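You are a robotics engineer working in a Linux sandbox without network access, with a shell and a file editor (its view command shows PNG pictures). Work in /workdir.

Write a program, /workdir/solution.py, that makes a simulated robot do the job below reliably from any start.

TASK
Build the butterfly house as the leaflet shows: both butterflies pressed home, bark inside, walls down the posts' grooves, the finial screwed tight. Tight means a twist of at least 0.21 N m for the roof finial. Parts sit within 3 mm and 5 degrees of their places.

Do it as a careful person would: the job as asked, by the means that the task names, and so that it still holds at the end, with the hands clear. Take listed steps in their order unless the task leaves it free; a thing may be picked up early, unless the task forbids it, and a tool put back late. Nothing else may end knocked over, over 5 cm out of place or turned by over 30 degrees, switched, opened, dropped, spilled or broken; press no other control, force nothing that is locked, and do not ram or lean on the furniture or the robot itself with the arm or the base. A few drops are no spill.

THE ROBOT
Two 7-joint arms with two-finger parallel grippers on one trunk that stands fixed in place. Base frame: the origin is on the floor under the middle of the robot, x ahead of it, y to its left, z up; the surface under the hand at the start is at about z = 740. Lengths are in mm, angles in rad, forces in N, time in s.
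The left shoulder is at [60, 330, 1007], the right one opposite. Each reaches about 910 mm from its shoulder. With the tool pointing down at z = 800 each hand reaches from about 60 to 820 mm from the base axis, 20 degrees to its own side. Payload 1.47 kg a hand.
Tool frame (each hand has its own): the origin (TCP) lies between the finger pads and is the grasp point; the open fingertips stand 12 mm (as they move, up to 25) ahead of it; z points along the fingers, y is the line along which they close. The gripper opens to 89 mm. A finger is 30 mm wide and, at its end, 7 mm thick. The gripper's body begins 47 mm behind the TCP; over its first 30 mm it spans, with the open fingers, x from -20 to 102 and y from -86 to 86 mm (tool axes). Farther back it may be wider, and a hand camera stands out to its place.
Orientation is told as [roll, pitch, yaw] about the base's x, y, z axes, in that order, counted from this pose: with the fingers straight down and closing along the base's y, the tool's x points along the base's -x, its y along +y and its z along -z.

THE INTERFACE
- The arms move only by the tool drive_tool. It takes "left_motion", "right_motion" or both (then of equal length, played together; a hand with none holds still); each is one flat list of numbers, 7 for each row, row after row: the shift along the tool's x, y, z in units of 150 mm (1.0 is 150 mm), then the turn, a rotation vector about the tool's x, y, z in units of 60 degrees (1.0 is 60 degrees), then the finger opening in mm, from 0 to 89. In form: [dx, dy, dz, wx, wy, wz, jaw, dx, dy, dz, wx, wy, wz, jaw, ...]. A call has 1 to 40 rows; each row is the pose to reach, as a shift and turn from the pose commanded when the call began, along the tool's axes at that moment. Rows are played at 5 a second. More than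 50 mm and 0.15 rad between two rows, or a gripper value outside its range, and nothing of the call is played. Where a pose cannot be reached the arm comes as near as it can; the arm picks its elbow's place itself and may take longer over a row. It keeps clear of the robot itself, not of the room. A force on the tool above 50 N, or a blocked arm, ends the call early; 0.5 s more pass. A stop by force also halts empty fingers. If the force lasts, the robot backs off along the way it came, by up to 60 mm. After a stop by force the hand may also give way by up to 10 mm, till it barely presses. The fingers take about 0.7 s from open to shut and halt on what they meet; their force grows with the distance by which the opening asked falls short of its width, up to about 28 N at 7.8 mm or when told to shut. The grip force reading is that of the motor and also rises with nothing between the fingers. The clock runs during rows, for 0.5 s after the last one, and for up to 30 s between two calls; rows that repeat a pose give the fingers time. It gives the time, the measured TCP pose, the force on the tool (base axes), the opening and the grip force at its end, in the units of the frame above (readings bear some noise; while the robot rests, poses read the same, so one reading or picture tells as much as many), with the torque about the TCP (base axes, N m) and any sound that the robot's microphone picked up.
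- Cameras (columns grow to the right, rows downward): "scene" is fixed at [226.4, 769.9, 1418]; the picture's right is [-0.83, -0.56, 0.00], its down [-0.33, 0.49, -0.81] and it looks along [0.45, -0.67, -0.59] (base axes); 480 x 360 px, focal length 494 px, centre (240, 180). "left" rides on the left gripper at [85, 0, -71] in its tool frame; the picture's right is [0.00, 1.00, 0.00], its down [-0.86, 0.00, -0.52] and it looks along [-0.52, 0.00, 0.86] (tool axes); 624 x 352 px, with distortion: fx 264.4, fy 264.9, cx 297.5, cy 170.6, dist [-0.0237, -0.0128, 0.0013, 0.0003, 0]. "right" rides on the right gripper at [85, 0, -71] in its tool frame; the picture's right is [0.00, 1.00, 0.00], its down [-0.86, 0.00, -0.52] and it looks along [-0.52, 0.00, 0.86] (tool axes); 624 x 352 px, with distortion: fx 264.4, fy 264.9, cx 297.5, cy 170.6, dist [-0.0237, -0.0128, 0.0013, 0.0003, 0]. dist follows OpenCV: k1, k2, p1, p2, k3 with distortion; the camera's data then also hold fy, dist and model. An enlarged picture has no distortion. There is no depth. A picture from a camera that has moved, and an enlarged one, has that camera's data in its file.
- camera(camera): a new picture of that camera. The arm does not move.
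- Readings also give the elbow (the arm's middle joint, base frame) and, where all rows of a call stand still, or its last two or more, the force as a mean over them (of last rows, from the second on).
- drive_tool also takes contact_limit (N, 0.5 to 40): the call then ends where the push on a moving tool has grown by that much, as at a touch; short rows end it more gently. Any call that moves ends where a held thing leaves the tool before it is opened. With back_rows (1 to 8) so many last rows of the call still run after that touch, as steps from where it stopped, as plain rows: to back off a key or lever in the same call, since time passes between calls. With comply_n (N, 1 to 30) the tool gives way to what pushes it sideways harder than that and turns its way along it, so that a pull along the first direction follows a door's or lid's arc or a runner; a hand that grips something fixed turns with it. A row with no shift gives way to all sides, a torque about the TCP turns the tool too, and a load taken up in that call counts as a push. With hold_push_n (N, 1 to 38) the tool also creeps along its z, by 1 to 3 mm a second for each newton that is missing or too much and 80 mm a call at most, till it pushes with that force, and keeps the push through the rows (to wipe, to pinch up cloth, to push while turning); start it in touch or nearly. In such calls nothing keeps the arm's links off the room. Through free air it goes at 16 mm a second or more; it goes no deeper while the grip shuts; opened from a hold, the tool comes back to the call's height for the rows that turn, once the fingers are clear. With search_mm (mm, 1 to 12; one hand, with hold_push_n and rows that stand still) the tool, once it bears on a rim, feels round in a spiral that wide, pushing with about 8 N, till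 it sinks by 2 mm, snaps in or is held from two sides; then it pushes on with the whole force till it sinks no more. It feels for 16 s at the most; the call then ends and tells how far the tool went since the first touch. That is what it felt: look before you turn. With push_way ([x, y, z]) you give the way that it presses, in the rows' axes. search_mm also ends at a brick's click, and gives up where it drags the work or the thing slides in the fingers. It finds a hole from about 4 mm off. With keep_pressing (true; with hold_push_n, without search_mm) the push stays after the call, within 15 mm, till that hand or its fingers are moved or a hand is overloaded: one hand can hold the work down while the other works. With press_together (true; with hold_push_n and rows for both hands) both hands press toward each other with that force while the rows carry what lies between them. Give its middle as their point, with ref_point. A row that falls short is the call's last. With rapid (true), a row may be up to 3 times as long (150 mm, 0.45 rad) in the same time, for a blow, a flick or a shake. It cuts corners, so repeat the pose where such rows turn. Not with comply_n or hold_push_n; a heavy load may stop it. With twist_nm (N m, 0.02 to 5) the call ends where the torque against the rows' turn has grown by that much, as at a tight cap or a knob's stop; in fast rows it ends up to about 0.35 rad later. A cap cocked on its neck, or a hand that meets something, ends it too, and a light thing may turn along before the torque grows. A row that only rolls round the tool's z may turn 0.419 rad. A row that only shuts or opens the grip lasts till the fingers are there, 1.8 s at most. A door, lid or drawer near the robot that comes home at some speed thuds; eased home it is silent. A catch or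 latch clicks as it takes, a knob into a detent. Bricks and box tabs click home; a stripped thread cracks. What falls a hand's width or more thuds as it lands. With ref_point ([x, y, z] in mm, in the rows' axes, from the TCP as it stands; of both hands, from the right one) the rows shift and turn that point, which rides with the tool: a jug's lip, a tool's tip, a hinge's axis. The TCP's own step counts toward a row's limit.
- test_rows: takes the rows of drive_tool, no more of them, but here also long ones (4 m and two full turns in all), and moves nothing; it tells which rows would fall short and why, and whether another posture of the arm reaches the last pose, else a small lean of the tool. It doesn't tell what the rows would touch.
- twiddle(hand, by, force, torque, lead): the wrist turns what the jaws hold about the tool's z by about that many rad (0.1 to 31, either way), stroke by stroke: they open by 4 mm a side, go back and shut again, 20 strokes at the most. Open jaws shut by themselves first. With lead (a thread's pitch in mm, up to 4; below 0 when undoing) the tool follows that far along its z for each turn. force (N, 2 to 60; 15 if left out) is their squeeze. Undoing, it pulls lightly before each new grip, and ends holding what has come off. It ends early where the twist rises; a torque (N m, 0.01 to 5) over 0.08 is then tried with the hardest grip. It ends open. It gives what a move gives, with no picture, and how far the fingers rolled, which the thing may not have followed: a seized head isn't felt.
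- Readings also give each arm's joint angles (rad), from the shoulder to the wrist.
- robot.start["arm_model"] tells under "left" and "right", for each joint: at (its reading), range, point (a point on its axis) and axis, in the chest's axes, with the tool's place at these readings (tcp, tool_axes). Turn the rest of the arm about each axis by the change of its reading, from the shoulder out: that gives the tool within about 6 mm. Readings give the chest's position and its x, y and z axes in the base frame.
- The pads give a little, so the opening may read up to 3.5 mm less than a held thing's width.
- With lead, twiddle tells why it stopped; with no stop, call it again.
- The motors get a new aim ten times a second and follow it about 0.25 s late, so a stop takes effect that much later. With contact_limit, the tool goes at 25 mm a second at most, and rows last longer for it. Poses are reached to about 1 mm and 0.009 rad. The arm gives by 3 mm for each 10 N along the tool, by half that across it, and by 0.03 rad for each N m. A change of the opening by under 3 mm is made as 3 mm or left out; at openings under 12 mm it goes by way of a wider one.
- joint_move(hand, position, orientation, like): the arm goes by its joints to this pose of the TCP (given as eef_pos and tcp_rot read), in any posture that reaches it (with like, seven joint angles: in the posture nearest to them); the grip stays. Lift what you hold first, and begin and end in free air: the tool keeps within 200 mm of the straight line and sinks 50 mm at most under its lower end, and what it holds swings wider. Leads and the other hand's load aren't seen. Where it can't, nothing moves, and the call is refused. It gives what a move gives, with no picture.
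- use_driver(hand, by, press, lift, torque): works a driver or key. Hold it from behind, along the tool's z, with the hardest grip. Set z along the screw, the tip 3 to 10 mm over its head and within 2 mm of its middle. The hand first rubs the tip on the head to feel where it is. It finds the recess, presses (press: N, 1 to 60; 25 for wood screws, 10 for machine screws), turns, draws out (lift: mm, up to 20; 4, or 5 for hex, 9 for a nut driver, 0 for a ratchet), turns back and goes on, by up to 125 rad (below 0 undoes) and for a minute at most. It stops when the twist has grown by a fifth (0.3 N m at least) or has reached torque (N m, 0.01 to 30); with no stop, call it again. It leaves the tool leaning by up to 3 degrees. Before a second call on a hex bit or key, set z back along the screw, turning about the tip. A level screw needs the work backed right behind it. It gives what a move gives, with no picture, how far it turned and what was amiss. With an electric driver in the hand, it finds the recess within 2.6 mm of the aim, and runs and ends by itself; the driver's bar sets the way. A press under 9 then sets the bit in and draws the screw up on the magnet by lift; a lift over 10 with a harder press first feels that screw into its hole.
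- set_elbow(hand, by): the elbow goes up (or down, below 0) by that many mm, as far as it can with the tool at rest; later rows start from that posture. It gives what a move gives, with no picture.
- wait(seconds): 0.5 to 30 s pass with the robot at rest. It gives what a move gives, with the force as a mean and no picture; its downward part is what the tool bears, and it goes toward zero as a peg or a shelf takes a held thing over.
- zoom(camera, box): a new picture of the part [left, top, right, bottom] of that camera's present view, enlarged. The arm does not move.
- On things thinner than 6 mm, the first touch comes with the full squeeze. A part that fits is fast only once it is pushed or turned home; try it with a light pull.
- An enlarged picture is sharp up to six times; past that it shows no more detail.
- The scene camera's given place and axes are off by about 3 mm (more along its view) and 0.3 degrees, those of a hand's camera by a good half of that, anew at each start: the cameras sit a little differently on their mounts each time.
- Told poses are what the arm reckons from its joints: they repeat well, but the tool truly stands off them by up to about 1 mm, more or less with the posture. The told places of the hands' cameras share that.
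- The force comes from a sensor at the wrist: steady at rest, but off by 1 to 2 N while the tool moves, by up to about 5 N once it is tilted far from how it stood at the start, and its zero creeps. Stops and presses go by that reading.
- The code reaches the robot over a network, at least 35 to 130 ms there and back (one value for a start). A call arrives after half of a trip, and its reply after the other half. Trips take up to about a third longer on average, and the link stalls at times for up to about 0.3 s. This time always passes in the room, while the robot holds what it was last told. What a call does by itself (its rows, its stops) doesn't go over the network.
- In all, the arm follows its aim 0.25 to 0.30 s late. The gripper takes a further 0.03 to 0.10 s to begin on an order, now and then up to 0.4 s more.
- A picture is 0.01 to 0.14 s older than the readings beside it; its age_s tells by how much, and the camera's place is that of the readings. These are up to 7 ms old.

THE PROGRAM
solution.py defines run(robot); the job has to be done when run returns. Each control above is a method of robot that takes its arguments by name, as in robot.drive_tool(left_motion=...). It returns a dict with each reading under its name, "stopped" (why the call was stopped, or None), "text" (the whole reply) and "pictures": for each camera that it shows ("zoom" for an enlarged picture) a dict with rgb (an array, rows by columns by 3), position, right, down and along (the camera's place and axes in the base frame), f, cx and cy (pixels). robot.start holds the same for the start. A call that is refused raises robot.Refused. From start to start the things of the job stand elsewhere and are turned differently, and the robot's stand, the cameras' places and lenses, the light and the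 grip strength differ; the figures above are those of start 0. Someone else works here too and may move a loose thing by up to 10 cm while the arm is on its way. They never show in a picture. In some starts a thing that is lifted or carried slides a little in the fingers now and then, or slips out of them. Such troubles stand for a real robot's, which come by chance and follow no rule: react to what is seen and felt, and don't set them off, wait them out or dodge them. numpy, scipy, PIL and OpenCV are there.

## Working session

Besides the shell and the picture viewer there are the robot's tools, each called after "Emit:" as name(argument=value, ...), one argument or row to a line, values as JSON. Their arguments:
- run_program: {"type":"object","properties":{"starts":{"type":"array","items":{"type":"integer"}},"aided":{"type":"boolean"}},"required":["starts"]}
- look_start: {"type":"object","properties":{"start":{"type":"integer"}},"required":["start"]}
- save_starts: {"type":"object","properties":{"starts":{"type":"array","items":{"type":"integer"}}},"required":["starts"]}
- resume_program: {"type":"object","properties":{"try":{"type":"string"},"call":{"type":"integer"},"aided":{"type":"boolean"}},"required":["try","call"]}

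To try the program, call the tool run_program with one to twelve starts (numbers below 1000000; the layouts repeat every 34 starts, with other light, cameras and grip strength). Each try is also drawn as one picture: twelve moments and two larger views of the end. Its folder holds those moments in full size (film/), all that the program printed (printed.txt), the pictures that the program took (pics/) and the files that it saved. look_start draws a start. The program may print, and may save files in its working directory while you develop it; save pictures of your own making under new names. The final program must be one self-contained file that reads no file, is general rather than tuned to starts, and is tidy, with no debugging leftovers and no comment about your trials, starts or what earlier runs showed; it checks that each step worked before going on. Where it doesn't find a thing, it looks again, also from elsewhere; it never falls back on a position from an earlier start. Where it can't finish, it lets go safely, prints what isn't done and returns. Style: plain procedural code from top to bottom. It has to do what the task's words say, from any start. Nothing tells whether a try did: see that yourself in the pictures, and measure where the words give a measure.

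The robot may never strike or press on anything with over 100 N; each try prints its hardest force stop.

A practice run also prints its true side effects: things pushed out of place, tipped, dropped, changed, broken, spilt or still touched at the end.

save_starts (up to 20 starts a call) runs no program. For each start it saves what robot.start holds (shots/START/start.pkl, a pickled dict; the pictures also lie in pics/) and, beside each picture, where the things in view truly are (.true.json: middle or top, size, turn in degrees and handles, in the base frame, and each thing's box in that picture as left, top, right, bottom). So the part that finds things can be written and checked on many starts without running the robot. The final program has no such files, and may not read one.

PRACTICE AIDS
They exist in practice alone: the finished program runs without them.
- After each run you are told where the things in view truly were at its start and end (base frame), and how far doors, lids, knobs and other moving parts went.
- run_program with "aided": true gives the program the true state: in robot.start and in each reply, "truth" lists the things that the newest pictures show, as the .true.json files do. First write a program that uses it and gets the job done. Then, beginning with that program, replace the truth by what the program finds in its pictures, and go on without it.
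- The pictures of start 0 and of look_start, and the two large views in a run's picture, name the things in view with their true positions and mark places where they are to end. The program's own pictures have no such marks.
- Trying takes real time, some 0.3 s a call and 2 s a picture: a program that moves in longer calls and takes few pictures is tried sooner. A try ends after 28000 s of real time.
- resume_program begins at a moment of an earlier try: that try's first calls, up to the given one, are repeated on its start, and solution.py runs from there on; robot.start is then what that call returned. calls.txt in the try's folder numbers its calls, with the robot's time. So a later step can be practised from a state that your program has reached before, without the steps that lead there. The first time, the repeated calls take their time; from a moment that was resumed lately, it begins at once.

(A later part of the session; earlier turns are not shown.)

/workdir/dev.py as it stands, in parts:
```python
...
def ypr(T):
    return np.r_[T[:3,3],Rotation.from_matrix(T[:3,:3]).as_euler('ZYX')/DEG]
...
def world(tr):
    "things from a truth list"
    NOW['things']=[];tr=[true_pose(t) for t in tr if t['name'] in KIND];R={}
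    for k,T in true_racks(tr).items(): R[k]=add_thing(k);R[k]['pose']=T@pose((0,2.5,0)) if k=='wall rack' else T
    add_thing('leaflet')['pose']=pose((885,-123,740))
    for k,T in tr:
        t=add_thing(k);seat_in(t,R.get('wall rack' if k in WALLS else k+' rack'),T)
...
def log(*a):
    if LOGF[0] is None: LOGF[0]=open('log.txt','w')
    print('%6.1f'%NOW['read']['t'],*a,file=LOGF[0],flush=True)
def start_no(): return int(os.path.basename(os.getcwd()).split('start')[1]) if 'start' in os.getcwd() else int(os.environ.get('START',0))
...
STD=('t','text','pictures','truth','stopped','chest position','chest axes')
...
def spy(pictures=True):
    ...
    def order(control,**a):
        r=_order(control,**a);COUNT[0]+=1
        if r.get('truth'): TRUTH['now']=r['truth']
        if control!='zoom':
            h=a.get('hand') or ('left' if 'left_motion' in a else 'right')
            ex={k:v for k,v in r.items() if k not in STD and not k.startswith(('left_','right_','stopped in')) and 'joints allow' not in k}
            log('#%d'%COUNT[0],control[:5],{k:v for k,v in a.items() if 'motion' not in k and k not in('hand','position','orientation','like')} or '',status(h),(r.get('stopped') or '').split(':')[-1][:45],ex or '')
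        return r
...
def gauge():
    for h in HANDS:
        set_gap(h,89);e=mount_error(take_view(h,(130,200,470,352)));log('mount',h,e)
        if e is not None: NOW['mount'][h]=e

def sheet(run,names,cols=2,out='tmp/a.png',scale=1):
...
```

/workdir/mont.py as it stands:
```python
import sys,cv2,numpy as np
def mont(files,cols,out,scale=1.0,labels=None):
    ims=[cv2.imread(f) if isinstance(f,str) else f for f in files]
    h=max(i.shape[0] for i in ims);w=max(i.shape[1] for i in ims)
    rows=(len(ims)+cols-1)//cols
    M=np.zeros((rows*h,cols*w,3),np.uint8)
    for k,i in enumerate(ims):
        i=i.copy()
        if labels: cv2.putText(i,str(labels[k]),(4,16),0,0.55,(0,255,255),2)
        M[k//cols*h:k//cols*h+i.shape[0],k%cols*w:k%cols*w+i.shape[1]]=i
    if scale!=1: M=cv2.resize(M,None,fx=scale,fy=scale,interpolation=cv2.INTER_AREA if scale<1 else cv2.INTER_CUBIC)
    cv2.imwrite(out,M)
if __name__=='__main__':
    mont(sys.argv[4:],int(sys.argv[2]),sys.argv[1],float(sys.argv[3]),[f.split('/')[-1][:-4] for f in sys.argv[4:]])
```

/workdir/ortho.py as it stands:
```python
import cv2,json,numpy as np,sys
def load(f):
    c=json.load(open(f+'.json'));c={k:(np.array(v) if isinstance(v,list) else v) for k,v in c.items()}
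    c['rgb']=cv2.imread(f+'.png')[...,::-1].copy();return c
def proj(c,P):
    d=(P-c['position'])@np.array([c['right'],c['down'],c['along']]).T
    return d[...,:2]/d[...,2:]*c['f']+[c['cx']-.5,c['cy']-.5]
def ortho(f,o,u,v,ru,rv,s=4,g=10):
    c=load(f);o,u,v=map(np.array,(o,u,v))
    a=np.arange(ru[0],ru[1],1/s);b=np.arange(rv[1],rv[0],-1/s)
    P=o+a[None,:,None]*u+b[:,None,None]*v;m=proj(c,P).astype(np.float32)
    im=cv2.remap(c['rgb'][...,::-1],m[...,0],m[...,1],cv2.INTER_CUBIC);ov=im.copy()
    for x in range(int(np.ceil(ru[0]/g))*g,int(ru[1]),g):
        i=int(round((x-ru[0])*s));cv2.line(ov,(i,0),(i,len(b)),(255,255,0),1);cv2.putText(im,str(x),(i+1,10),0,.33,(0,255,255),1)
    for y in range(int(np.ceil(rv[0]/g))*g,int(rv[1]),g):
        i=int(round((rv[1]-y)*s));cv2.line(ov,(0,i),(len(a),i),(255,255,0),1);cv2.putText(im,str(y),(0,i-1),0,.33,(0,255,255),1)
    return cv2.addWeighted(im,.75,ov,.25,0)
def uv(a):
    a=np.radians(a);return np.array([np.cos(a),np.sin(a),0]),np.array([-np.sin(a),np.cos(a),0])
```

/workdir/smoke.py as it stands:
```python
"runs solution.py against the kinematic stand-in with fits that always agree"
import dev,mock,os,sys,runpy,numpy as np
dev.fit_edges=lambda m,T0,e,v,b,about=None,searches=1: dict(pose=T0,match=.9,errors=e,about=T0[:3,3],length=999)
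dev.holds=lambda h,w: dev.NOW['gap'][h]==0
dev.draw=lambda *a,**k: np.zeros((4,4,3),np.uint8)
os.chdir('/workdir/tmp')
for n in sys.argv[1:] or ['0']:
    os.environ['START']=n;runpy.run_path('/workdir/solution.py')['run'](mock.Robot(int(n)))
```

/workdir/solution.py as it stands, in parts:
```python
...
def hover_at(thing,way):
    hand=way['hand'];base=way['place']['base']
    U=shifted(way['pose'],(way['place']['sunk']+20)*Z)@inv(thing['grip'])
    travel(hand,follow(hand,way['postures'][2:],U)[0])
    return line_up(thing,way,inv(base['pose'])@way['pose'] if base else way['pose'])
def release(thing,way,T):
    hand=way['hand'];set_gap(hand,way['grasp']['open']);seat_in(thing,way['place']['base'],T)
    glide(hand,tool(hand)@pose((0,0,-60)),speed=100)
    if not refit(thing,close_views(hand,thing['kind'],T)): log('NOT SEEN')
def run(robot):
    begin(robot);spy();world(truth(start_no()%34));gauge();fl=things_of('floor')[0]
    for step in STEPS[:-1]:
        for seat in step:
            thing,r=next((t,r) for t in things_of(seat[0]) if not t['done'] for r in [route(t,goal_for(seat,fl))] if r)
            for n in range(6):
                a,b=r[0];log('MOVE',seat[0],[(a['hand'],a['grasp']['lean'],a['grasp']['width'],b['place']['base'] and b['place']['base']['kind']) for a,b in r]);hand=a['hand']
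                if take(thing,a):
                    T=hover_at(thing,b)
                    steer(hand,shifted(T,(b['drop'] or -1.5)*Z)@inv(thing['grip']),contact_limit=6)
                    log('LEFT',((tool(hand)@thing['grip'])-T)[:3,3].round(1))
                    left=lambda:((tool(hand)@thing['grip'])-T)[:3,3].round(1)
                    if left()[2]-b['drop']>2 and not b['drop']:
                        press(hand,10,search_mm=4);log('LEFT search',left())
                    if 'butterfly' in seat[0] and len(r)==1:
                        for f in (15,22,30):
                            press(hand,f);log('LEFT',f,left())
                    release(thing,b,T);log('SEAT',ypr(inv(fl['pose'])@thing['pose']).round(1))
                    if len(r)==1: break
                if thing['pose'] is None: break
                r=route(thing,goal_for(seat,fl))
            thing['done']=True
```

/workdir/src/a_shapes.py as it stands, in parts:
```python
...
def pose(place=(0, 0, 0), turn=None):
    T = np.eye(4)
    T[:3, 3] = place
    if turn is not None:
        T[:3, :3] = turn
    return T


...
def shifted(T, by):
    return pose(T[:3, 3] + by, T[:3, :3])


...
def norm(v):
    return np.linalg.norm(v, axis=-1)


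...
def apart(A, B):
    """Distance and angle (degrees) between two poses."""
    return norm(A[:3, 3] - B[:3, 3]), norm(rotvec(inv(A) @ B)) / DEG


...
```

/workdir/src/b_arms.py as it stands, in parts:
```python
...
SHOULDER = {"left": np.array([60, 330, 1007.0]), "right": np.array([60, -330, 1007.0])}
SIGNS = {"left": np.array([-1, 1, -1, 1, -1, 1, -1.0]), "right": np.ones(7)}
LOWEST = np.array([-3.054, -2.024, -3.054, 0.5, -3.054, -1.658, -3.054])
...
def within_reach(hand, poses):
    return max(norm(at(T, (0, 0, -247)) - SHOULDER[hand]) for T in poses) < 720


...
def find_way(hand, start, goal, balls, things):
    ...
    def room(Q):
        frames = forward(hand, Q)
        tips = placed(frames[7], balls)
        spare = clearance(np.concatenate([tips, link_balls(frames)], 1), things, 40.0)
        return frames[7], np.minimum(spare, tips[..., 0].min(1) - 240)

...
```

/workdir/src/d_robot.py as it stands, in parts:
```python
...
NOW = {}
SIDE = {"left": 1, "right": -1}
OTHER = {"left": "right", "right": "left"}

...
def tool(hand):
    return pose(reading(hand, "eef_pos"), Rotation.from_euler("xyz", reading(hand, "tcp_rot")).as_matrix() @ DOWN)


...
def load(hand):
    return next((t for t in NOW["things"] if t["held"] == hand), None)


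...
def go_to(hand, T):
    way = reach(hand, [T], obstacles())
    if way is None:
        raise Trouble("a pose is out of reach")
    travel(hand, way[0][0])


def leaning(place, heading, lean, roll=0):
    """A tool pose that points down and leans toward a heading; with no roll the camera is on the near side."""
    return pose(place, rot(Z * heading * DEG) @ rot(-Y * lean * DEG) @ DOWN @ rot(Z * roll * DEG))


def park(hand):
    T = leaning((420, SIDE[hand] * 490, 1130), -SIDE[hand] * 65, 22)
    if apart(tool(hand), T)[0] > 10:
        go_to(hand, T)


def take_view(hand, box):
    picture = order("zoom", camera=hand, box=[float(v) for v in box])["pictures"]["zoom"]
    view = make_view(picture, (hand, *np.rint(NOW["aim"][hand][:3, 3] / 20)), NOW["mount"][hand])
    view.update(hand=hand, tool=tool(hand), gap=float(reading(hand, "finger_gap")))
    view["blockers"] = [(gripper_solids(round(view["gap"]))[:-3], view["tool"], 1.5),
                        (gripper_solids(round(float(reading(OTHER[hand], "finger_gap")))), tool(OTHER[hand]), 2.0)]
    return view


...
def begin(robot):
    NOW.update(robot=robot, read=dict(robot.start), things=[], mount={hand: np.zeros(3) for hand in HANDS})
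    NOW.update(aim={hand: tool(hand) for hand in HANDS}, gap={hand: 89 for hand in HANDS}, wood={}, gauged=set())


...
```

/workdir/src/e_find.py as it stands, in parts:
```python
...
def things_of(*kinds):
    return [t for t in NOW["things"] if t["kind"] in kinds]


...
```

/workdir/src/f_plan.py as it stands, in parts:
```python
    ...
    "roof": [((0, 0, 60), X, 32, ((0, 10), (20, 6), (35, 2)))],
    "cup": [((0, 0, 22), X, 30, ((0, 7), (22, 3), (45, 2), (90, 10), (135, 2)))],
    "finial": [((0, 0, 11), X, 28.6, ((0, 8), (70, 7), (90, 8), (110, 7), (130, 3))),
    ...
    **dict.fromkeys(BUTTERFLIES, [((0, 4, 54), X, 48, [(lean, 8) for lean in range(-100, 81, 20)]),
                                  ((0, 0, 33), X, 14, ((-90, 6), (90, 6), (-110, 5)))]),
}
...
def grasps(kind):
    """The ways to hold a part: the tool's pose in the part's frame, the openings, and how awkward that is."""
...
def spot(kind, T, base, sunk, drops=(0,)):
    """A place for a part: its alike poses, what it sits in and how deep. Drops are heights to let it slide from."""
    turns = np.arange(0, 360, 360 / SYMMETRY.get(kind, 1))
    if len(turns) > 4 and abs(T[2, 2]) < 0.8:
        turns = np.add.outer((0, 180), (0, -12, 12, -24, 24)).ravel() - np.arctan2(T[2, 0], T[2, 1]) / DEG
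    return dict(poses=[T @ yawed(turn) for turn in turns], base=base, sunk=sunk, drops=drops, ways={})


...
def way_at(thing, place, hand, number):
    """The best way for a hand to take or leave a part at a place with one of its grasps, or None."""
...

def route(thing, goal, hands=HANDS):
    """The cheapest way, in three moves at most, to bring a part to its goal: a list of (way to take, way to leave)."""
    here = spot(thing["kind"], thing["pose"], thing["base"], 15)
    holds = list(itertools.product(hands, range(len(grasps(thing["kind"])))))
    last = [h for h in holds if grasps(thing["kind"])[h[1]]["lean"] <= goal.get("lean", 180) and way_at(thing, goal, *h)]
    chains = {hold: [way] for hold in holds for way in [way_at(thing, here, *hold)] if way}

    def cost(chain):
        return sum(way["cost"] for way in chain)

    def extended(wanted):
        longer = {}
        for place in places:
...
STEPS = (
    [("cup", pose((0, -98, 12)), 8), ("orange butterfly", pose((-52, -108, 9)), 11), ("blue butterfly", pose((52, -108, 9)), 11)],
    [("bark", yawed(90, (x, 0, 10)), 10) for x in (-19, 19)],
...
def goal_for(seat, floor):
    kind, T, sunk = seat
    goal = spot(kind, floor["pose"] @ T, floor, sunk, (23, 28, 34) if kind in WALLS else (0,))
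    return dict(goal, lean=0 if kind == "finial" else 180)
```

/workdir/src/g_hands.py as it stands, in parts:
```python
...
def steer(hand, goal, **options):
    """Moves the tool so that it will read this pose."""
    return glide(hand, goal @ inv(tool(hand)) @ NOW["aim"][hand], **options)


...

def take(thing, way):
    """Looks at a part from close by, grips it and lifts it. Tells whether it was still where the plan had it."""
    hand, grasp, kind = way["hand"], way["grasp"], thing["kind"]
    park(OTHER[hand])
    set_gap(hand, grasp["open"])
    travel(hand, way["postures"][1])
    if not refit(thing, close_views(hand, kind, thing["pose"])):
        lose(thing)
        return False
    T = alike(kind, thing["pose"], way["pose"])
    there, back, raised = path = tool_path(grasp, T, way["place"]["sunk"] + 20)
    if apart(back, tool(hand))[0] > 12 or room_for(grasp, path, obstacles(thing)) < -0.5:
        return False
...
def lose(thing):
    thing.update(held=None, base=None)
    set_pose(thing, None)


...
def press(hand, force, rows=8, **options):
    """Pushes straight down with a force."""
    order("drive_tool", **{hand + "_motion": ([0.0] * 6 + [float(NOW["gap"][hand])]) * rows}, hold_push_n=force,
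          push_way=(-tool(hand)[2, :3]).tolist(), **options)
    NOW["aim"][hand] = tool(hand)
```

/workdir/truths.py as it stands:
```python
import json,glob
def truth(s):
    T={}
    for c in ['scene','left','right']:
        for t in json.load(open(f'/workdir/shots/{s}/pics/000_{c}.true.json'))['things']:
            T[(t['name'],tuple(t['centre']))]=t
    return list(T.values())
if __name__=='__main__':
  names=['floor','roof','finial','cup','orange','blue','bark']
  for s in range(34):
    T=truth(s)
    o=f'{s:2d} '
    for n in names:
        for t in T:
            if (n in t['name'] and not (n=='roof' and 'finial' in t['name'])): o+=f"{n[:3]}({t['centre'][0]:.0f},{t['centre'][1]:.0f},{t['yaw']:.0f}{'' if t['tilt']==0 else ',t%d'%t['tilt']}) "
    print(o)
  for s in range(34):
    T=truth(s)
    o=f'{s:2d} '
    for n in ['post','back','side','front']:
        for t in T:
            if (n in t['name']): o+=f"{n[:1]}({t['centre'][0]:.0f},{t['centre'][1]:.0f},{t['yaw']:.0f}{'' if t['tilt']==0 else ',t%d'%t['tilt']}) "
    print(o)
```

```bash
cd /workdir && cut -c1-190 runs/013_start0/log.txt | sed -n '17,200p' | grep -v joint; tail -3 runs/013_start0/log.txt | cut -c1-200; ls runs/013_start0/fits/*.jpg | xargs -n1 basename | tr '\n' ' '
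```

```text
  26.1    FIT refit floor m0.88 len2549 moved 1.3 mm 0.2 deg [540.8  74.9 740.1 114.9   0.2   0. ] err [0.08 0.09 0.12] vs truth [ 0.6 -0.8  0. ]
  26.1    FIT side_view floor m0.98 len1909 moved 3.0 mm 0.2 deg [541.3  77.9 739.8 114.9   0.1  -0.1] err [0.25 0.81 0.52] vs truth [ 1.   1.9 -0.1]
  26.1    FIT refit_held cup m0.87 len2596 moved 2.0 mm 0.8 deg [630.8 118.2 781.  -65.1  -0.5   0.8] err [0.06 0.05 0.07] vs truth [0.5 0.2 0. ]
  27.6 #24 drive  l at [628.4 115.5 809.3] gap 30.0 f [0.1, 0.0, -0.5] m [0.02, 0.03, 0.01]  
  27.6    FIT refit floor m0.89 len2492 moved 0.3 mm 0.2 deg [540.9  75.2 740.  115.    0.3   0.1] err [0.08 0.09 0.11] vs truth [ 0.7 -0.1 -0. ]
  27.6    FIT side_view floor m0.97 len1748 moved 2.5 mm 0.3 deg [541.4  77.6 740.  114.9   0.1  -0. ] err [0.26 0.85 0.54] vs truth [ 1.2  1.7 -0. ]
  27.6    FIT refit_held cup m0.87 len2554 moved 0.5 mm 0.0 deg [629.7 115.9 770.1 -65.1  -0.2  -0.2] err [0.06 0.05 0.07] vs truth [ 0.7 -0.   0.1]
  29.0 #29 drive  l at [627.9 116.5 809.2] gap 30.0 f [0.1, -0.1, -0.6] m [0.01, 0.01, 0.01]  
  30.3 #30 drive {'contact_limit': 6} l at [629.2 116.4 790.3] gap 30.0 f [0.0, -0.1, -0.2] m [0.01, 0.01, 0.0]  
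  30.3 LEFT [ 0.7  0.1 -0.8]
  31.3 #31 drive  l at [628.9 116.5 789.8] gap 43.9 f [0.1, -0.3, 0.1] m [0.04, 0.01, 0.0]  
  32.7 #32 drive  l at [629.3 116.4 849.6] gap 43.9 f [0.2, -0.4, -0.1] m [0.06, 0.03, 0.01]  
  32.7    FIT refit cup m0.94 len1181 moved 4.0 mm 0.4 deg [629.2 116.5 747.9 -65.   -0.3   0.2] err [0.25 0.16 0.26] vs truth [ 0.1 -0.4 -0.1]
  32.7 SEAT [   0.1  -97.4    8.  -180.     0.1    0.3]
  32.7 MOVE orange butterfly [('right', 60, 48, 'bark rack'), ('left', 0, 48, 'floor')]
  36.9 #35 drive  r at [ 420.2 -489.8 1130. ] gap 62.0 f [0.0, -0.3, -0.5] m [0.05, 0.01, 0.01]  
  39.1    FIT refit orange butterfly m0.84 len1808 moved 2.7 mm 0.5 deg [ 651.1 -362.4  745.7 -103.9    0.5   79.8] err [0.04 0.06 0.24] vs truth [-0.8  2.4  0.9]
  40.0 #38 drive  r at [ 583.4 -346.2  807.2] gap 62.0 f [-0.1, 0.1, -0.7] m [-0.03, -0.05, 0.0]  
  42.0 #39 drive {'contact_limit': 5} r at [ 595.2 -348.9  773.6] gap 62.0 f [-0.1, 0.0, -0.6] m [-0.01, -0.05, 0.02]  
  43.7 #40 drive  r at [ 595.2 -348.9  773.8] gap 47.5 f [-0.2, -0.1, -0.6] m [0.01, -0.05, 0.03]  
  44.9 #41 drive  r at [ 594.9 -348.4  808.5] gap 47.5 f [-0.2, 0.0, -0.8] m [0.0, -0.07, 0.02]  
  49.8    FIT refit bark rack m0.88 len5288 moved 3.4 mm 0.1 deg [ 509.1 -152.9  739.2  -89.9    0.     0. ] err [0.07 0.08 0.04] 
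  49.8    FIT side_view bark rack m0.89 len561 moved 6.5 mm 0.2 deg [ 513.8 -156.1  742.2  -89.9    0.     0.2] err [0.41 1.43 0.98] 
  49.8    FIT refit_held orange butterfly m0.75 len2405 moved 1.9 mm 0.9 deg [ 510.8 -173.1  778.  -134.9   -0.4    0.7] err [0.1  0.1  0.03] vs truth [ 1.1  1.9 -0.4]
  51.2 #49 drive  r at [ 521.  -185.   832.7] gap 47.5 f [-0.6, -0.4, 0.0] m [0.03, -0.02, -0.11]  
  51.2    FIT refit bark rack m0.82 len5639 moved 0.5 mm 0.1 deg [ 508.7 -152.5  739.   -89.9    0.     0. ] err [0.06 0.05 0.03] 
  51.2    FIT side_view bark rack m0.87 len719 moved 7.5 mm 0.2 deg [ 513.9 -156.9  742.   -89.8   -0.     0.1] err [0.39 1.35 0.94] 
  51.2    FIT refit_held orange butterfly m0.76 len2407 moved 0.5 mm 0.1 deg [ 508.4 -171.2  769.4 -134.9   -0.2    0.2] err [0.1  0.1  0.03] vs truth [ 0.9  1.5 -0.1]
  52.5 #54 drive  r at [ 521.5 -184.6  832.1] gap 47.5 f [-0.6, -0.5, -0.1] m [0.06, -0.01, -0.12]  
  54.0 #55 drive {'contact_limit': 6} r at [ 521.5 -185.4  821.9] gap 47.5 f [-0.6, -0.4, -0.4] m [0.07, 0.01, -0.11]  the force on the tool changed by as much as  
  54.0 LEFT [ 0.2 -0.4 10.8]
  63.2 #56 drive {'hold_push_n': 10, 'push_way': [0.8718661741668995, 0.012242329483389325, 0.4895911556721522], 'search_mm': 4} r at [ 522.2 -185.6  784.6] gap 47.5 f [-1.1, -0.2, 1.9] m [0
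  63.2 LEFT search [  2.8  -4.3 -27.6]
  64.2 #57 drive  r at [ 522.1 -185.7  784.5] gap 62.0 f [-0.4, -0.6, 0.0] m [0.07, -0.01, -0.11]  
  65.3 #58 drive  r at [ 558.5 -220.9  817. ] gap 62.0 f [-0.4, -0.6, 0.0] m [0.07, 0.0, -0.12]  
  65.3    FIT refit orange butterfly m0.27 len1703 moved 2.9 mm 1.3 deg [ 511.5 -169.7  748.6 -133.7   -0.6    0.2] err [0.41 0.37 0.08] vs truth [-12.9 -13.9  15.7]
  65.3    FIT refit orange butterfly m0.29 len1839 moved 10.1 mm 4.4 deg [ 517.9 -174.6  749.8 -130.6   -1.    -0.7] err [0.35 0.31 0.07] vs truth [ -5.9 -18.8  16.8]
  65.3 NOT SEEN
  65.3 SEAT [-209.2  132.9    6.5  110.2    0.2   -0.3]
  65.3 MOVE orange butterfly [('left', 0, 48, 'floor')]
  68.8 #61 drive  l at [ 420.2  489.9 1130.2] gap 62.0 f [0.0, -0.1, 0.3] m [0.03, 0.0, 0.0]  
  72.3    FIT refit orange butterfly m0.10 len2659 moved 2.8 mm 1.2 deg [ 506.3 -169.4  748.3 -135.1    0.7    1. ] err [0.35 0.37 0.43] vs truth [-18.9 -13.8  15.5]
  72.3    FIT refit orange butterfly m0.12 len2721 moved 8.2 mm 4.1 deg [ 515.7 -174.9  748.3 -138.2    2.2    1. ] err [0.2  0.26 0.41] vs truth [-10.1 -19.8  15.4]
  72.3 MOVE blue butterfly [('right', 20, 48, 'floor')]
  77.0 #67 drive  r at [ 419.8 -490.  1130. ] gap 62.0 f [0.2, -0.4, -0.7] m [0.09, 0.02, 0.02]  
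  81.9    FIT refit blue butterfly m0.62 len2319 moved 3.6 mm 1.4 deg [ 523.9 -380.9  746.  -151.6   -0.1   78.7] err [0.09 0.11 0.21] vs truth [0.3 3.3 1.7]
  81.9    FIT refit blue butterfly m0.62 len2326 moved 3.7 mm 1.4 deg [ 523.9 -380.8  746.  -151.5   -0.1   78.7] err [0.08 0.11 0.2 ] vs truth [0.3 3.3 1.7]
  83.0 #72 drive  r at [ 477.9 -296.6  786. ] gap 62.0 f [-1.2, 0.6, -1.6] m [-0.23, -0.21, 0.1]  
  85.0 #73 drive {'contact_limit': 5} r at [ 493.  -323.6  768.3] gap 62.0 f [-1.3, 0.7, -1.8] m [-0.27, -0.22, 0.08]  
  86.7 #74 drive  r at [ 492.1 -323.9  768.4] gap 47.5 f [-1.4, 0.4, -2.0] m [-0.27, -0.25, 0.11]  
  87.9 #75 drive  r at [ 492.8 -323.1  803.6] gap 47.5 f [-0.9, 0.4, -1.8] m [-0.25, -0.2, 0.06]  
  87.9 #75 drive  r at [ 492.8 -323.1  803.6] gap 47.5 f [-0.9, 0.4, -1.8] m [-0.25, -0.2, 0.06]  
  89.8 #76 joint  r at [ 470.9 -313.5  947.4] gap 47.5 f [-1.1, 0.5, -1.9] m [-0.26, -0.23, 0.08]  
  91.3 #77 joint  r at [ 490.8 -294.9  977.2] gap 0.0 f [-0.7, 0.9, -0.6] m [-0.16, -0.16, 0.06]  the held thing left the tool; the commanded  {'heard': 'thud', 'stopped (right hand)': 'the held thing
0011_refit_cup.jpg 0022_refit_floor.jpg 0023_refit_held_cup.jpg 0023_side_view_floor.jpg 0027_refit_floor.jpg 0028_refit_held_cup.jpg 0028_side_view_floor.jpg 0033_refit_cup.jpg 0037_refit_orangebutterfly.jpg 0047_refit_barkrack.jpg 0048_refit_held_orangebutterfly.jpg 0048_side_view_barkrack.jpg 0052_refit_barkrack.jpg 0053_refit_held_orangebutterfly.jpg 0053_side_view_barkrack.jpg 0059_refit_orangebutterfly.jpg 0064_refit_orangebutterfly.jpg 0071_refit_bluebutterfly.jpg 
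```

```bash
cd /workdir && grep "#56" runs/013_start0/log.txt | cut -c150-700; python3 -c "
from dev import *
sheet('013_start0',['0053_refit_held:12','0053_side','0059','0071'])"
```

```text
 784.6] gap 47.5 f [-1.1, -0.2, 1.9] m [0.09, 0.11, -0.13]  it sank and bears again, or is held from two {'the right tool went since the first touch': [-0.1, 0.0, -35.5]}
```

View /workdir/tmp/a.png

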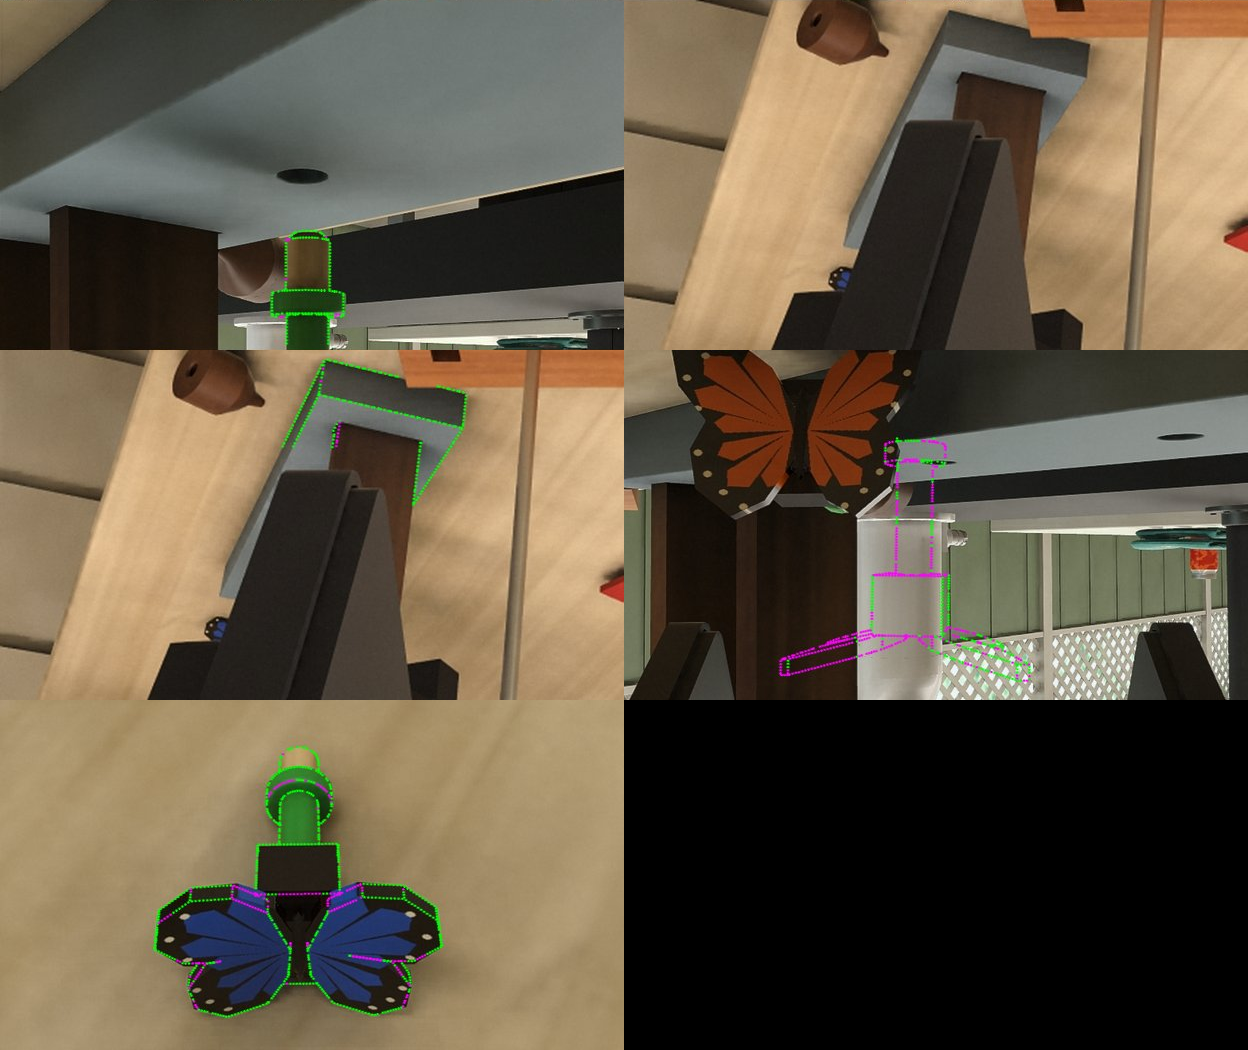

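```bash
cd /workdir
python3 - <<'EOF'
p='/workdir/src/d_robot.py';s=open(p).read()
a=s.index("def park(hand):");b=s.index("def take_view")
s=s[:a]+'''def park(hand, watched=(570, 0, 800)):
    """Takes a hand out of the other one's way, with its camera toward a point."""
    place = np.array([420, SIDE[hand] * 490, 1130])
    x, y, z = watched - place
    T = leaning(place, np.arctan2(y, x) / DEG, np.clip(np.arctan2(np.hypot(x, y) + 90, -z) / DEG - 27, 0, 48))
    distance, angle = apart(tool(hand), T)
    if distance > 10 or angle > 12:
        go_to(hand, T)


'''+s[b:]
open(p,'w').write(s)
p='/workdir/src/b_arms.py';s=open(p).read()
s=s.replace('''SIGNS = {"left"''','''SIDE = {"left": 1, "right": -1}
SIGNS = {"left"''')
s=s.replace('''    return max(norm(at(T, (0, 0, -247)) - SHOULDER[hand]) for T in poses) < 720''','''    return all(norm(at(T, (0, 0, -247)) - SHOULDER[hand]) < 720 and SIDE[hand] * T[1, 3] > -270 for T in poses)''')
s=s.replace('''        return frames[7], np.minimum(spare, tips[..., 0].min(1) - 240)''','''        bounds = np.minimum(tips[..., 0] - 240, SIDE[hand] * tips[..., 1] + 430)
        return frames[7], np.minimum(spare, bounds.min(1))''')
open(p,'w').write(s)
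p='/workdir/src/d_robot.py';s=open(p).read()
s=s.replace('SIDE = {"left": 1, "right": -1}\n','')
open(p,'w').write(s)
p='/workdir/src/f_plan.py';s=open(p).read()
s=s.replace('''                                  ((0, 0, 33), X, 14, ((-90, 6), (90, 6), (-110, 5)))]),''','''                                  ((0, 0, 33), X, 14, ((-90, 6), (90, 6), (-110, 5))),
                                  ((0, 1, 52), Y, 32, ((0, 12), (-20, 12), (20, 12)))]),''')
s=s.replace('''    last = [h for h in holds if grasps(thing["kind"])[h[1]]["lean"] <= goal.get("lean", 180) and way_at(thing, goal, *h)]''','''    last = [hold for hold in holds if will_do(thing["kind"], grasps(thing["kind"])[hold[1]]) and way_at(thing, goal, *hold)]''')
s=s.replace('''def route(thing''','''def will_do(kind, grasp):
    """Whether a grasp serves for a part's last move: the finial is turned, a butterfly pressed."""
    return grasp["lean"] == 0 if kind == "finial" else grasp["width"] == 32 if kind in BUTTERFLIES else True


def route(thing''')
s=s.replace('''    goal = spot(kind, floor["pose"] @ T, floor, sunk, (23, 28, 34) if kind in WALLS else (0,))
    return dict(goal, lean=0 if kind == "finial" else 180)''','''    return spot(kind, floor["pose"] @ T, floor, sunk, (23, 28, 34) if kind in WALLS else (0,))''')
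s=s.replace('pose((0, -98, 12)), 8)','pose((0, -98, 8)), 12)').replace('((0, 7), (22, 3), (45, 2), (90, 10), (135, 2))','((0, 7), (20, 2), (45, 2), (90, 10), (135, 2))')
open(p,'w').write(s)
p='/workdir/src/g_hands.py';s=open(p).read()
s=s.replace("    park(OTHER[hand])\n","    park(OTHER[hand], watched)\n").replace("def take(thing, way):","def take(thing, way, watched):")
s+='''

def lower(thing, way, T):
    """Lowers a held part into its seat; where it meets the rim, it tries again a little to the side."""
    hand, sunk = way["hand"], way["place"]["sunk"]

    def move(height, aside, **options):
        return steer(hand, shifted(T, (*aside, height)) @ inv(thing["grip"]), **options)

    def height():
        return (tool(hand) @ thing["grip"] - T)[2, 3]

    for aside in np.array([(0, 0), (1, 0), (-1, 0), (0, 1), (0, -1), (1.6, 1.6), (-1.6, -1.6), (-1.6, 1.6), (1.6, -1.6)]):
        move(sunk + 3, aside, speed=40)
        if move(sunk - 5, aside, speed=5, contact_limit=3) or height() < sunk - 3.5:
            break
    else:
        return False
    if sunk > 25:
        move(way["drop"] + 6, aside, contact_limit=5)
    move(way["drop"] or -1.5, aside, speed=8, contact_limit=4)
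    return height() < way["drop"] + 2
'''
open(p,'w').write(s)
p='/workdir/solution.py';s=open(p).read()
a=s.index("                if take(");b=s.index("                    release(")
s=s[:a]+'''                if take(thing,a,b['pose'][:3,3]+b['place']['sunk']*Z):
                    T=hover_at(thing,b);ok=lower(thing,b,T)
                    left=lambda:((tool(hand)@thing['grip'])-T)[:3,3].round(1)
                    log('LEFT',ok,left())
                    if 'butterfly' in seat[0] and len(r)==1:
                        for f in (8,14,20,26,32):
                            press(hand,f);log('LEFT',f,left())
'''+s[b:]
open(p,'w').write(s)
p='/workdir/dev.py';s=open(p).read()
s=s.replace("not in('hand','position','orientation','like')","not in('hand','position','orientation','like','push_way')")
s=s.replace("if k not in STD and not k.startswith(('left_','right_','stopped in'))","if k not in STD and not k.startswith(('left_','right_','stopped'))")
open(p,'w').write(s)
EOF
OMP_NUM_THREADS=1 python3 smoke.py 0; grep MOVE tmp/log.txt | head -6; tail -1 tmp/log.txt;OMP_NUM_THREADS=1 python3 smoke.py 3; grep MOVE tmp/log.txt | head -6; tail -1 tmp/log.txt
```

```text
   0.4 MOVE cup [('left', 0, 30, 'floor')]
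  21.4 MOVE orange butterfly [('right', 60, 48, 'bark rack'), ('left', 20, 32, 'floor')]
  35.9 MOVE orange butterfly [('left', 20, 32, 'floor')]
  60.4 MOVE blue butterfly [('right', 40, 48, 'bark rack'), ('left', 0, 32, 'floor')]
  76.2 MOVE blue butterfly [('left', 0, 32, 'floor')]
 103.3 MOVE bark [('right', 35, 40, 'floor')]
 248.3 SEAT [  0.   0. 164. -90.   0.   0.]
   0.4 MOVE cup [('right', 20, 30, 'floor')]
  22.2 MOVE orange butterfly [('right', 40, 48, 'bark rack'), ('right', 0, 32, 'floor')]
  41.1 MOVE orange butterfly [('right', 0, 32, 'floor')]
  63.6 MOVE blue butterfly [('right', 40, 48, 'bark rack'), ('left', 0, 32, 'floor')]
  77.3 MOVE blue butterfly [('left', 0, 32, 'floor')]
 102.2 MOVE bark [('right', 35, 40, 'floor')]
 264.4 SEAT [  0.   0. 164. -90.   0.   0.]
```

```bash
cd /workdir && python3 - <<'EOF'
p='/workdir/solution.py';s=open(p).read()
a=s.index("def run(robot)")
s=s[:a]+'''def one(seat,fl):
    thing,r=next(((t,r) for t in things_of(seat[0]) if not t['done'] and t['pose'] is not None for r in [route(t,goal_for(seat,fl))] if r),(None,None))
    for n in range(5):
        if not r: log('NO ROUTE',seat[0]);return
        a,b=r[0];log('MOVE',seat[0],[(a['hand'],a['grasp']['lean'],a['grasp']['width'],b['place']['base'] and b['place']['base']['kind']) for a,b in r]);hand=a['hand']
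        if take(thing,a,b['pose'][:3,3]+b['place']['sunk']*Z):
            T=hover_at(thing,b);ok=lower(thing,b,T)
            left=lambda:((tool(hand)@thing['grip'])-T)[:3,3].round(1)
            log('LEFT',ok,left())
            if 'butterfly' in seat[0] and len(r)==1:
                for f in (8,14,20,26,32):
                    press(hand,f);log('LEFT',f,left())
            release(thing,b,T);log('SEAT',ypr(inv(fl['pose'])@thing['pose']).round(1))
            if len(r)==1: break
        if thing['pose'] is None: break
        r=route(thing,goal_for(seat,fl))
    thing['done']=True
def run(robot):
    begin(robot);spy();world(truth(start_no()%34));gauge();fl=things_of('floor')[0]
    for step in STEPS[:-1]:
        for seat in step:
            try: one(seat,fl)
            except Trouble as e:
                log('TROUBLE',e)
                for h in HANDS:
                    if load(h): lose(load(h))
'''
open(p,'w').write(s)
EOF
OMP_NUM_THREADS=1 python3 smoke.py 3; tail -1 tmp/log.txt
```

```text
 264.4 SEAT [  0.   0. 164. -90.   0.   0.]
```

Emit:
run_program(
  starts=[0,3],
  aided=true,
)

```text
start 0: the program ran to its end; ended at 368 s after 330 calls; force stops 0; side effects: none; picture: runs/014_start0/film.png
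truly, at the start (base frame, mm): butterfly house floor middle [570.0, 90.0, 862.0], turned 115.0 degrees; grooved corner post middle [531.0, 421.0, 829.0], turned 94.0 degrees; grooved corner post middle [534.0, 371.0, 829.0], turned 94.0 degrees; grooved corner post middle [538.0, 321.0, 829.0], turned -176.0 degrees; grooved corner post middle [541.0, 271.0, 829.0], turned -176.0 degrees; plain back wall middle [828.0, 392.0, 821.0], turned -112.0 degrees; one-slot side wall middle [735.0, 429.0, 821.0], turned -112.0 degrees; one-slot side wall middle [790.0, 295.0, 821.0], turned -112.0 degrees; three-slot front wall middle [697.0, 332.0, 821.0], turned -112.0 degrees; bark strip middle [510.0, -65.0, 810.0], turned -90.0 degrees; bark strip middle [510.0, -115.0, 810.0], turned -90.0 degrees; butterfly house roof middle [773.0, -149.0, 774.0], turned -22.0 degrees; copper nectar cup middle [440.0, -141.0, 754.0], turned 152.0 degrees; roof finial middle [436.0, -60.0, 754.0], turned -103.0 degrees; orange stem butterfly middle [624.0, -358.0, 752.0], turned -104.0 degrees; blue stem butterfly middle [510.0, -359.0, 752.0], turned -152.0 degrees
truly, at the end (base frame, mm): butterfly house floor middle [569.0, 89.0, 862.0], turned 115.0 degrees; grooved corner post middle [523.0, 531.0, 750.0], turned 13.0 degrees; grooved corner post middle [527.0, 473.0, 770.0], turned 11.0 degrees; grooved corner post middle [532.0, 410.0, 793.0], turned -176.0 degrees; grooved corner post middle [538.0, 351.0, 793.0], turned -177.0 degrees; plain back wall middle [499.0, 54.0, 835.0], turned -65.0 degrees; one-slot side wall middle [597.0, -45.0, 754.0], turned -154.0 degrees; one-slot side wall middle [527.0, 95.0, 833.0], turned -157.0 degrees; three-slot front wall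 middle [579.0, 92.0, 835.0], turned -65.0 degrees; bark strip middle [547.0, 58.0, 810.0], turned -65.0 degrees; bark strip middle [527.0, 234.0, 766.0], turned 95.0 degrees; butterfly house roof middle [539.0, 74.0, 937.0], turned 25.0 degrees; copper nectar cup middle [628.0, 116.0, 762.0], turned -65.0 degrees; roof finial middle [436.0, -60.0, 754.0], turned -103.0 degrees; orange stem butterfly middle [492.0, -204.0, 772.0], turned -44.0 degrees; blue stem butterfly middle [656.0, -195.0, 752.0], turned -120.0 degrees

start 3: the program ran to its end; ended at 531 s after 450 calls; force stops 0; side effects: none; picture: runs/014_start3/film.png
truly, at the start (base frame, mm): butterfly house floor middle [561.0, 122.0, 862.0], turned 84.0 degrees; grooved corner post middle [505.0, 471.0, 829.0], turned 106.0 degrees; grooved corner post middle [518.0, 423.0, 829.0], turned 106.0 degrees; grooved corner post middle [532.0, 374.0, 829.0], turned -164.0 degrees; grooved corner post middle [545.0, 326.0, 829.0], turned -164.0 degrees; plain back wall middle [761.0, 433.0, 821.0], turned -60.0 degrees; one-slot side wall middle [675.0, 383.0, 821.0], turned -60.0 degrees; one-slot side wall middle [814.0, 343.0, 821.0], turned -60.0 degrees; three-slot front wall middle [727.0, 293.0, 821.0], turned -60.0 degrees; bark strip middle [510.0, -65.0, 810.0], turned -90.0 degrees; bark strip middle [510.0, -115.0, 810.0], turned -90.0 degrees; butterfly house roof middle [687.0, -94.0, 774.0], turned -175.0 degrees; copper nectar cup middle [580.0, -337.0, 754.0], turned 9.0 degrees; roof finial middle [747.0, -262.0, 754.0], turned -157.0 degrees; orange stem butterfly middle [607.0, -232.0, 752.0], turned -31.0 degrees; blue stem butterfly middle [783.0, -342.0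, 752.0], turned -50.0 degrees
truly, at the end (base frame, mm): butterfly house floor middle [562.0, 121.0, 862.0], turned 84.0 degrees; grooved corner post middle [569.0, 75.0, 829.0], turned 84.0 degrees; grooved corner post middle [579.0, 165.0, 829.0], turned 174.0 degrees; grooved corner post middle [490.0, 175.0, 829.0], turned -96.0 degrees; grooved corner post middle [479.0, 85.0, 829.0], turned -6.0 degrees; plain back wall middle [484.0, 129.0, 835.0], turned -97.0 degrees; one-slot side wall middle [524.0, 80.0, 835.0], turned 174.0 degrees; one-slot side wall middle [534.0, 170.0, 835.0], turned 174.0 degrees; three-slot front wall middle [727.0, 293.0, 821.0], turned -60.0 degrees; bark strip middle [528.0, 111.0, 811.0], turned -96.0 degrees; bark strip middle [531.0, 143.0, 810.0], turned -96.0 degrees; butterfly house roof middle [686.0, -92.0, 774.0], turned -174.0 degrees; copper nectar cup middle [626.0, 114.0, 762.0], turned -103.0 degrees; roof finial middle [747.0, -262.0, 754.0], turned -157.0 degrees; orange stem butterfly middle [540.0, -248.0, 763.0], turned -83.0 degrees; blue stem butterfly middle [646.0, 225.0, 752.0], turned -177.0 degrees
```

```bash
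cd /workdir && cat > show.sh <<'EOF'
#!/bin/bash
# show.sh run  : the main events
grep -E "MOVE|LEFT|TROUBLE|NO ROUTE|NOT SEEN|SEAT|heard|NOTE" runs/$1/log.txt | sed -E "s/ f \[.*m \[[^]]*\]//" | cut -c1-${2:-130}
EOF
chmod +x show.sh; ./show.sh 014_start0; ./show.sh 014_start3
```

```text
   1.6 MOVE cup [('left', 0, 30, 'floor')]
  35.5 LEFT True [0.  0.1 0.6]
  37.8 SEAT [ -0.4 -97.9   8.3 179.8   0.1   0.2]
  37.8 MOVE orange butterfly [('right', 60, 48, 'bark rack'), ('left', 20, 32, 'floor')]
  81.3 LEFT False [ 2.1 -0.7 10.1]
  83.4 NOT SEEN
  83.4 SEAT [-209.2  132.4    6.5  109.8    0.2   -0.5]
  83.4 MOVE orange butterfly [('left', 20, 32, 'floor')]
  91.8 MOVE blue butterfly [('right', 40, 48, 'bark rack'), ('left', 0, 32, 'floor')]
 134.2 LEFT False [ 1.4 -0.8  6.9]
 136.4 NOT SEEN
 136.4 SEAT [-209.5  133.9    6.1  154.9    0.5    0. ]
 136.4 MOVE blue butterfly [('left', 0, 32, 'floor')]
 146.3 MOVE bark [('right', 35, 40, 'floor')]
 170.5 LEFT True [-0.8  0.1 -1.9]
 172.7 SEAT [-19.1  -0.5   8.6 -91.2  -0.4  -0.3]
 172.7 MOVE bark [('left', 35, 40, 'floor')]
 186.8 TROUBLE there is no free way
 186.8 MOVE post [('left', 0, 20, 'floor')]
 193.1 MOVE post [('left', 0, 20, 'floor')]
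 197.0 MOVE post [('left', 0, 20, 'floor')]
 201.0 MOVE post [('left', 0, 20, 'floor')]
 208.7 MOVE side wall [('left', 0, 80, 'floor')]
 241.1 LEFT True [ 0.1 -0.9 23.6]
 243.4 NOT SEEN
 243.4 SEAT [-45.   0.  20.  90.   0.   0.]
 243.4 MOVE side wall [('left', 20, 80, 'floor')]
 272.4 LEFT True [-0.  -0.3 22.8]
 274.7 SEAT [44.9  0.7 21.7 89.6 -0.  -0.3]
 274.7 MOVE back wall [('left', 20, 80, 'floor')]
 303.6 LEFT True [ 0.3 -0.9 22.9]
 306.0 SEAT [  -1.4   45.6   21.2 -179.9    0.    -0.1]
 306.0 MOVE front wall [('left', 0, 80, 'floor')]
 334.5 LEFT True [-0.1 -0.5 22.1]
 336.7 SEAT [ -0.9 -44.3  22.2 179.8  -0.   -0.4]
 336.7 MOVE roof [('right', 20, 32, 'floor')]
 365.4 LEFT True [-0.1 -0.8 -1.2]
 367.8 SEAT [ -0.3   0.2 162.3 -90.    0.3   0.3]
   1.9 MOVE cup [('right', 20, 30, 'floor')]
  36.8 LEFT True [-0.1  0.2  0.3]
  39.3 SEAT [ -0.  -98.3   8.1 -88.4  -0.    0.1]
  39.3 MOVE orange butterfly [('right', 40, 48, 'bark rack'), ('right', 0, 32, 'floor')]
  94.5 LEFT False [ 1.8 -2.   9.3]
  96.8 NOT SEEN
  96.8 SEAT [-364.7  -17.8    8.5 -174.1    0.2   -0. ]
  96.8 MOVE orange butterfly [('right', 0, 32, 'floor')]
 102.3 MOVE blue butterfly [('right', 40, 48, 'bark rack'), ('left', 0, 32, 'floor')]
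 131.4 LEFT True [1.2 0.1 0.2]
 133.8 SEAT [-298.4  -13.5   10.8 -173.5    0.1   -0.8]
 133.8 MOVE blue butterfly [('left', 0, 32, 'floor')]
 185.0 LEFT False [ 1.6 -2.  13.5]
 187.3 LEFT 8 [ 2.  -2.4 13.5]
 189.6 LEFT 14 [ 3.7 -2.8 13.3]
 191.9 LEFT 20 [ 9.2 -3.4 11.8]
 194.2 LEFT 26 [15.4 -3.3  6.8]
 196.4 LEFT 32 [  3.7   0.9 -22. ]
 199.7 NOT SEEN
 199.7 SEAT [  52. -108.    9.    0.    0.   -0.]
 199.7 MOVE bark [('right', 35, 40, 'floor')]
 227.1 LEFT True [ 0.2  0.  -1.9]
 229.7 SEAT [-13.3  -1.8   8.4 -92.9  -0.9  -1.9]
 229.7 MOVE bark [('left', 50, 40, 'floor')]
 263.1 LEFT True [-0.5 -0.6 -1.6]
 265.7 SEAT [18.5 -0.1  8.7 90.2 -0.   0.3]
 265.7 MOVE post [('left', 0, 20, 'floor')]
 297.2 LEFT True [-0.2  0.4  0.1]
 299.8 SEAT [-44.6 -45.3   9.3  -0.3  -0.2  -0.5]
 299.8 MOVE post [('left', 0, 20, 'floor')]
 330.6 LEFT True [-0.4 -0.1  0.9]
 333.2 SEAT [ 45.1 -44.8  10.2  90.    0.1   0. ]
 333.2 MOVE post [('left', 0, 20, 'floor')]
 358.3 LEFT True [ 0.  -0.5  1.1]
 361.0 SEAT [  45.    44.7   10.2 -179.8   -0.    -0. ]
 361.0 MOVE post [('left', 0, 20, 'floor')]
 392.4 LEFT True [ 0.2 -0.5  0.1]
 395.0 SEAT [-45.1  44.6   9.7 -90.4  -0.2  -0.2]
 395.0 MOVE side wall [('left', 0, 80, 'floor')]
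 429.0 LEFT True [-0.7  0.9 22.5]
 431.6 SEAT [-48.8  -0.   18.2  89.8   0.5   2.3]
 431.6 MOVE side wall [('left', 20, 80, 'floor')]
 467.8 LEFT True [ 0.  -0.1 28.4]
 470.3 SEAT [51.7  0.4 20.2 89.7 -0.1 -2.8]
 470.3 MOVE back wall [('left', 20, 80, 'floor')]
 499.3 LEFT True [ 1.1 -1.  28.4]
 501.7 SEAT [ -0.4  43.7  17.8 179.9  -0.3   0.6]
 501.7 MOVE front wall [('left', 0, 80, 'floor')]
 509.4 MOVE roof [('right', 20, 32, 'floor')]
 530.7 TROUBLE the roof slipped out of the fingers
```

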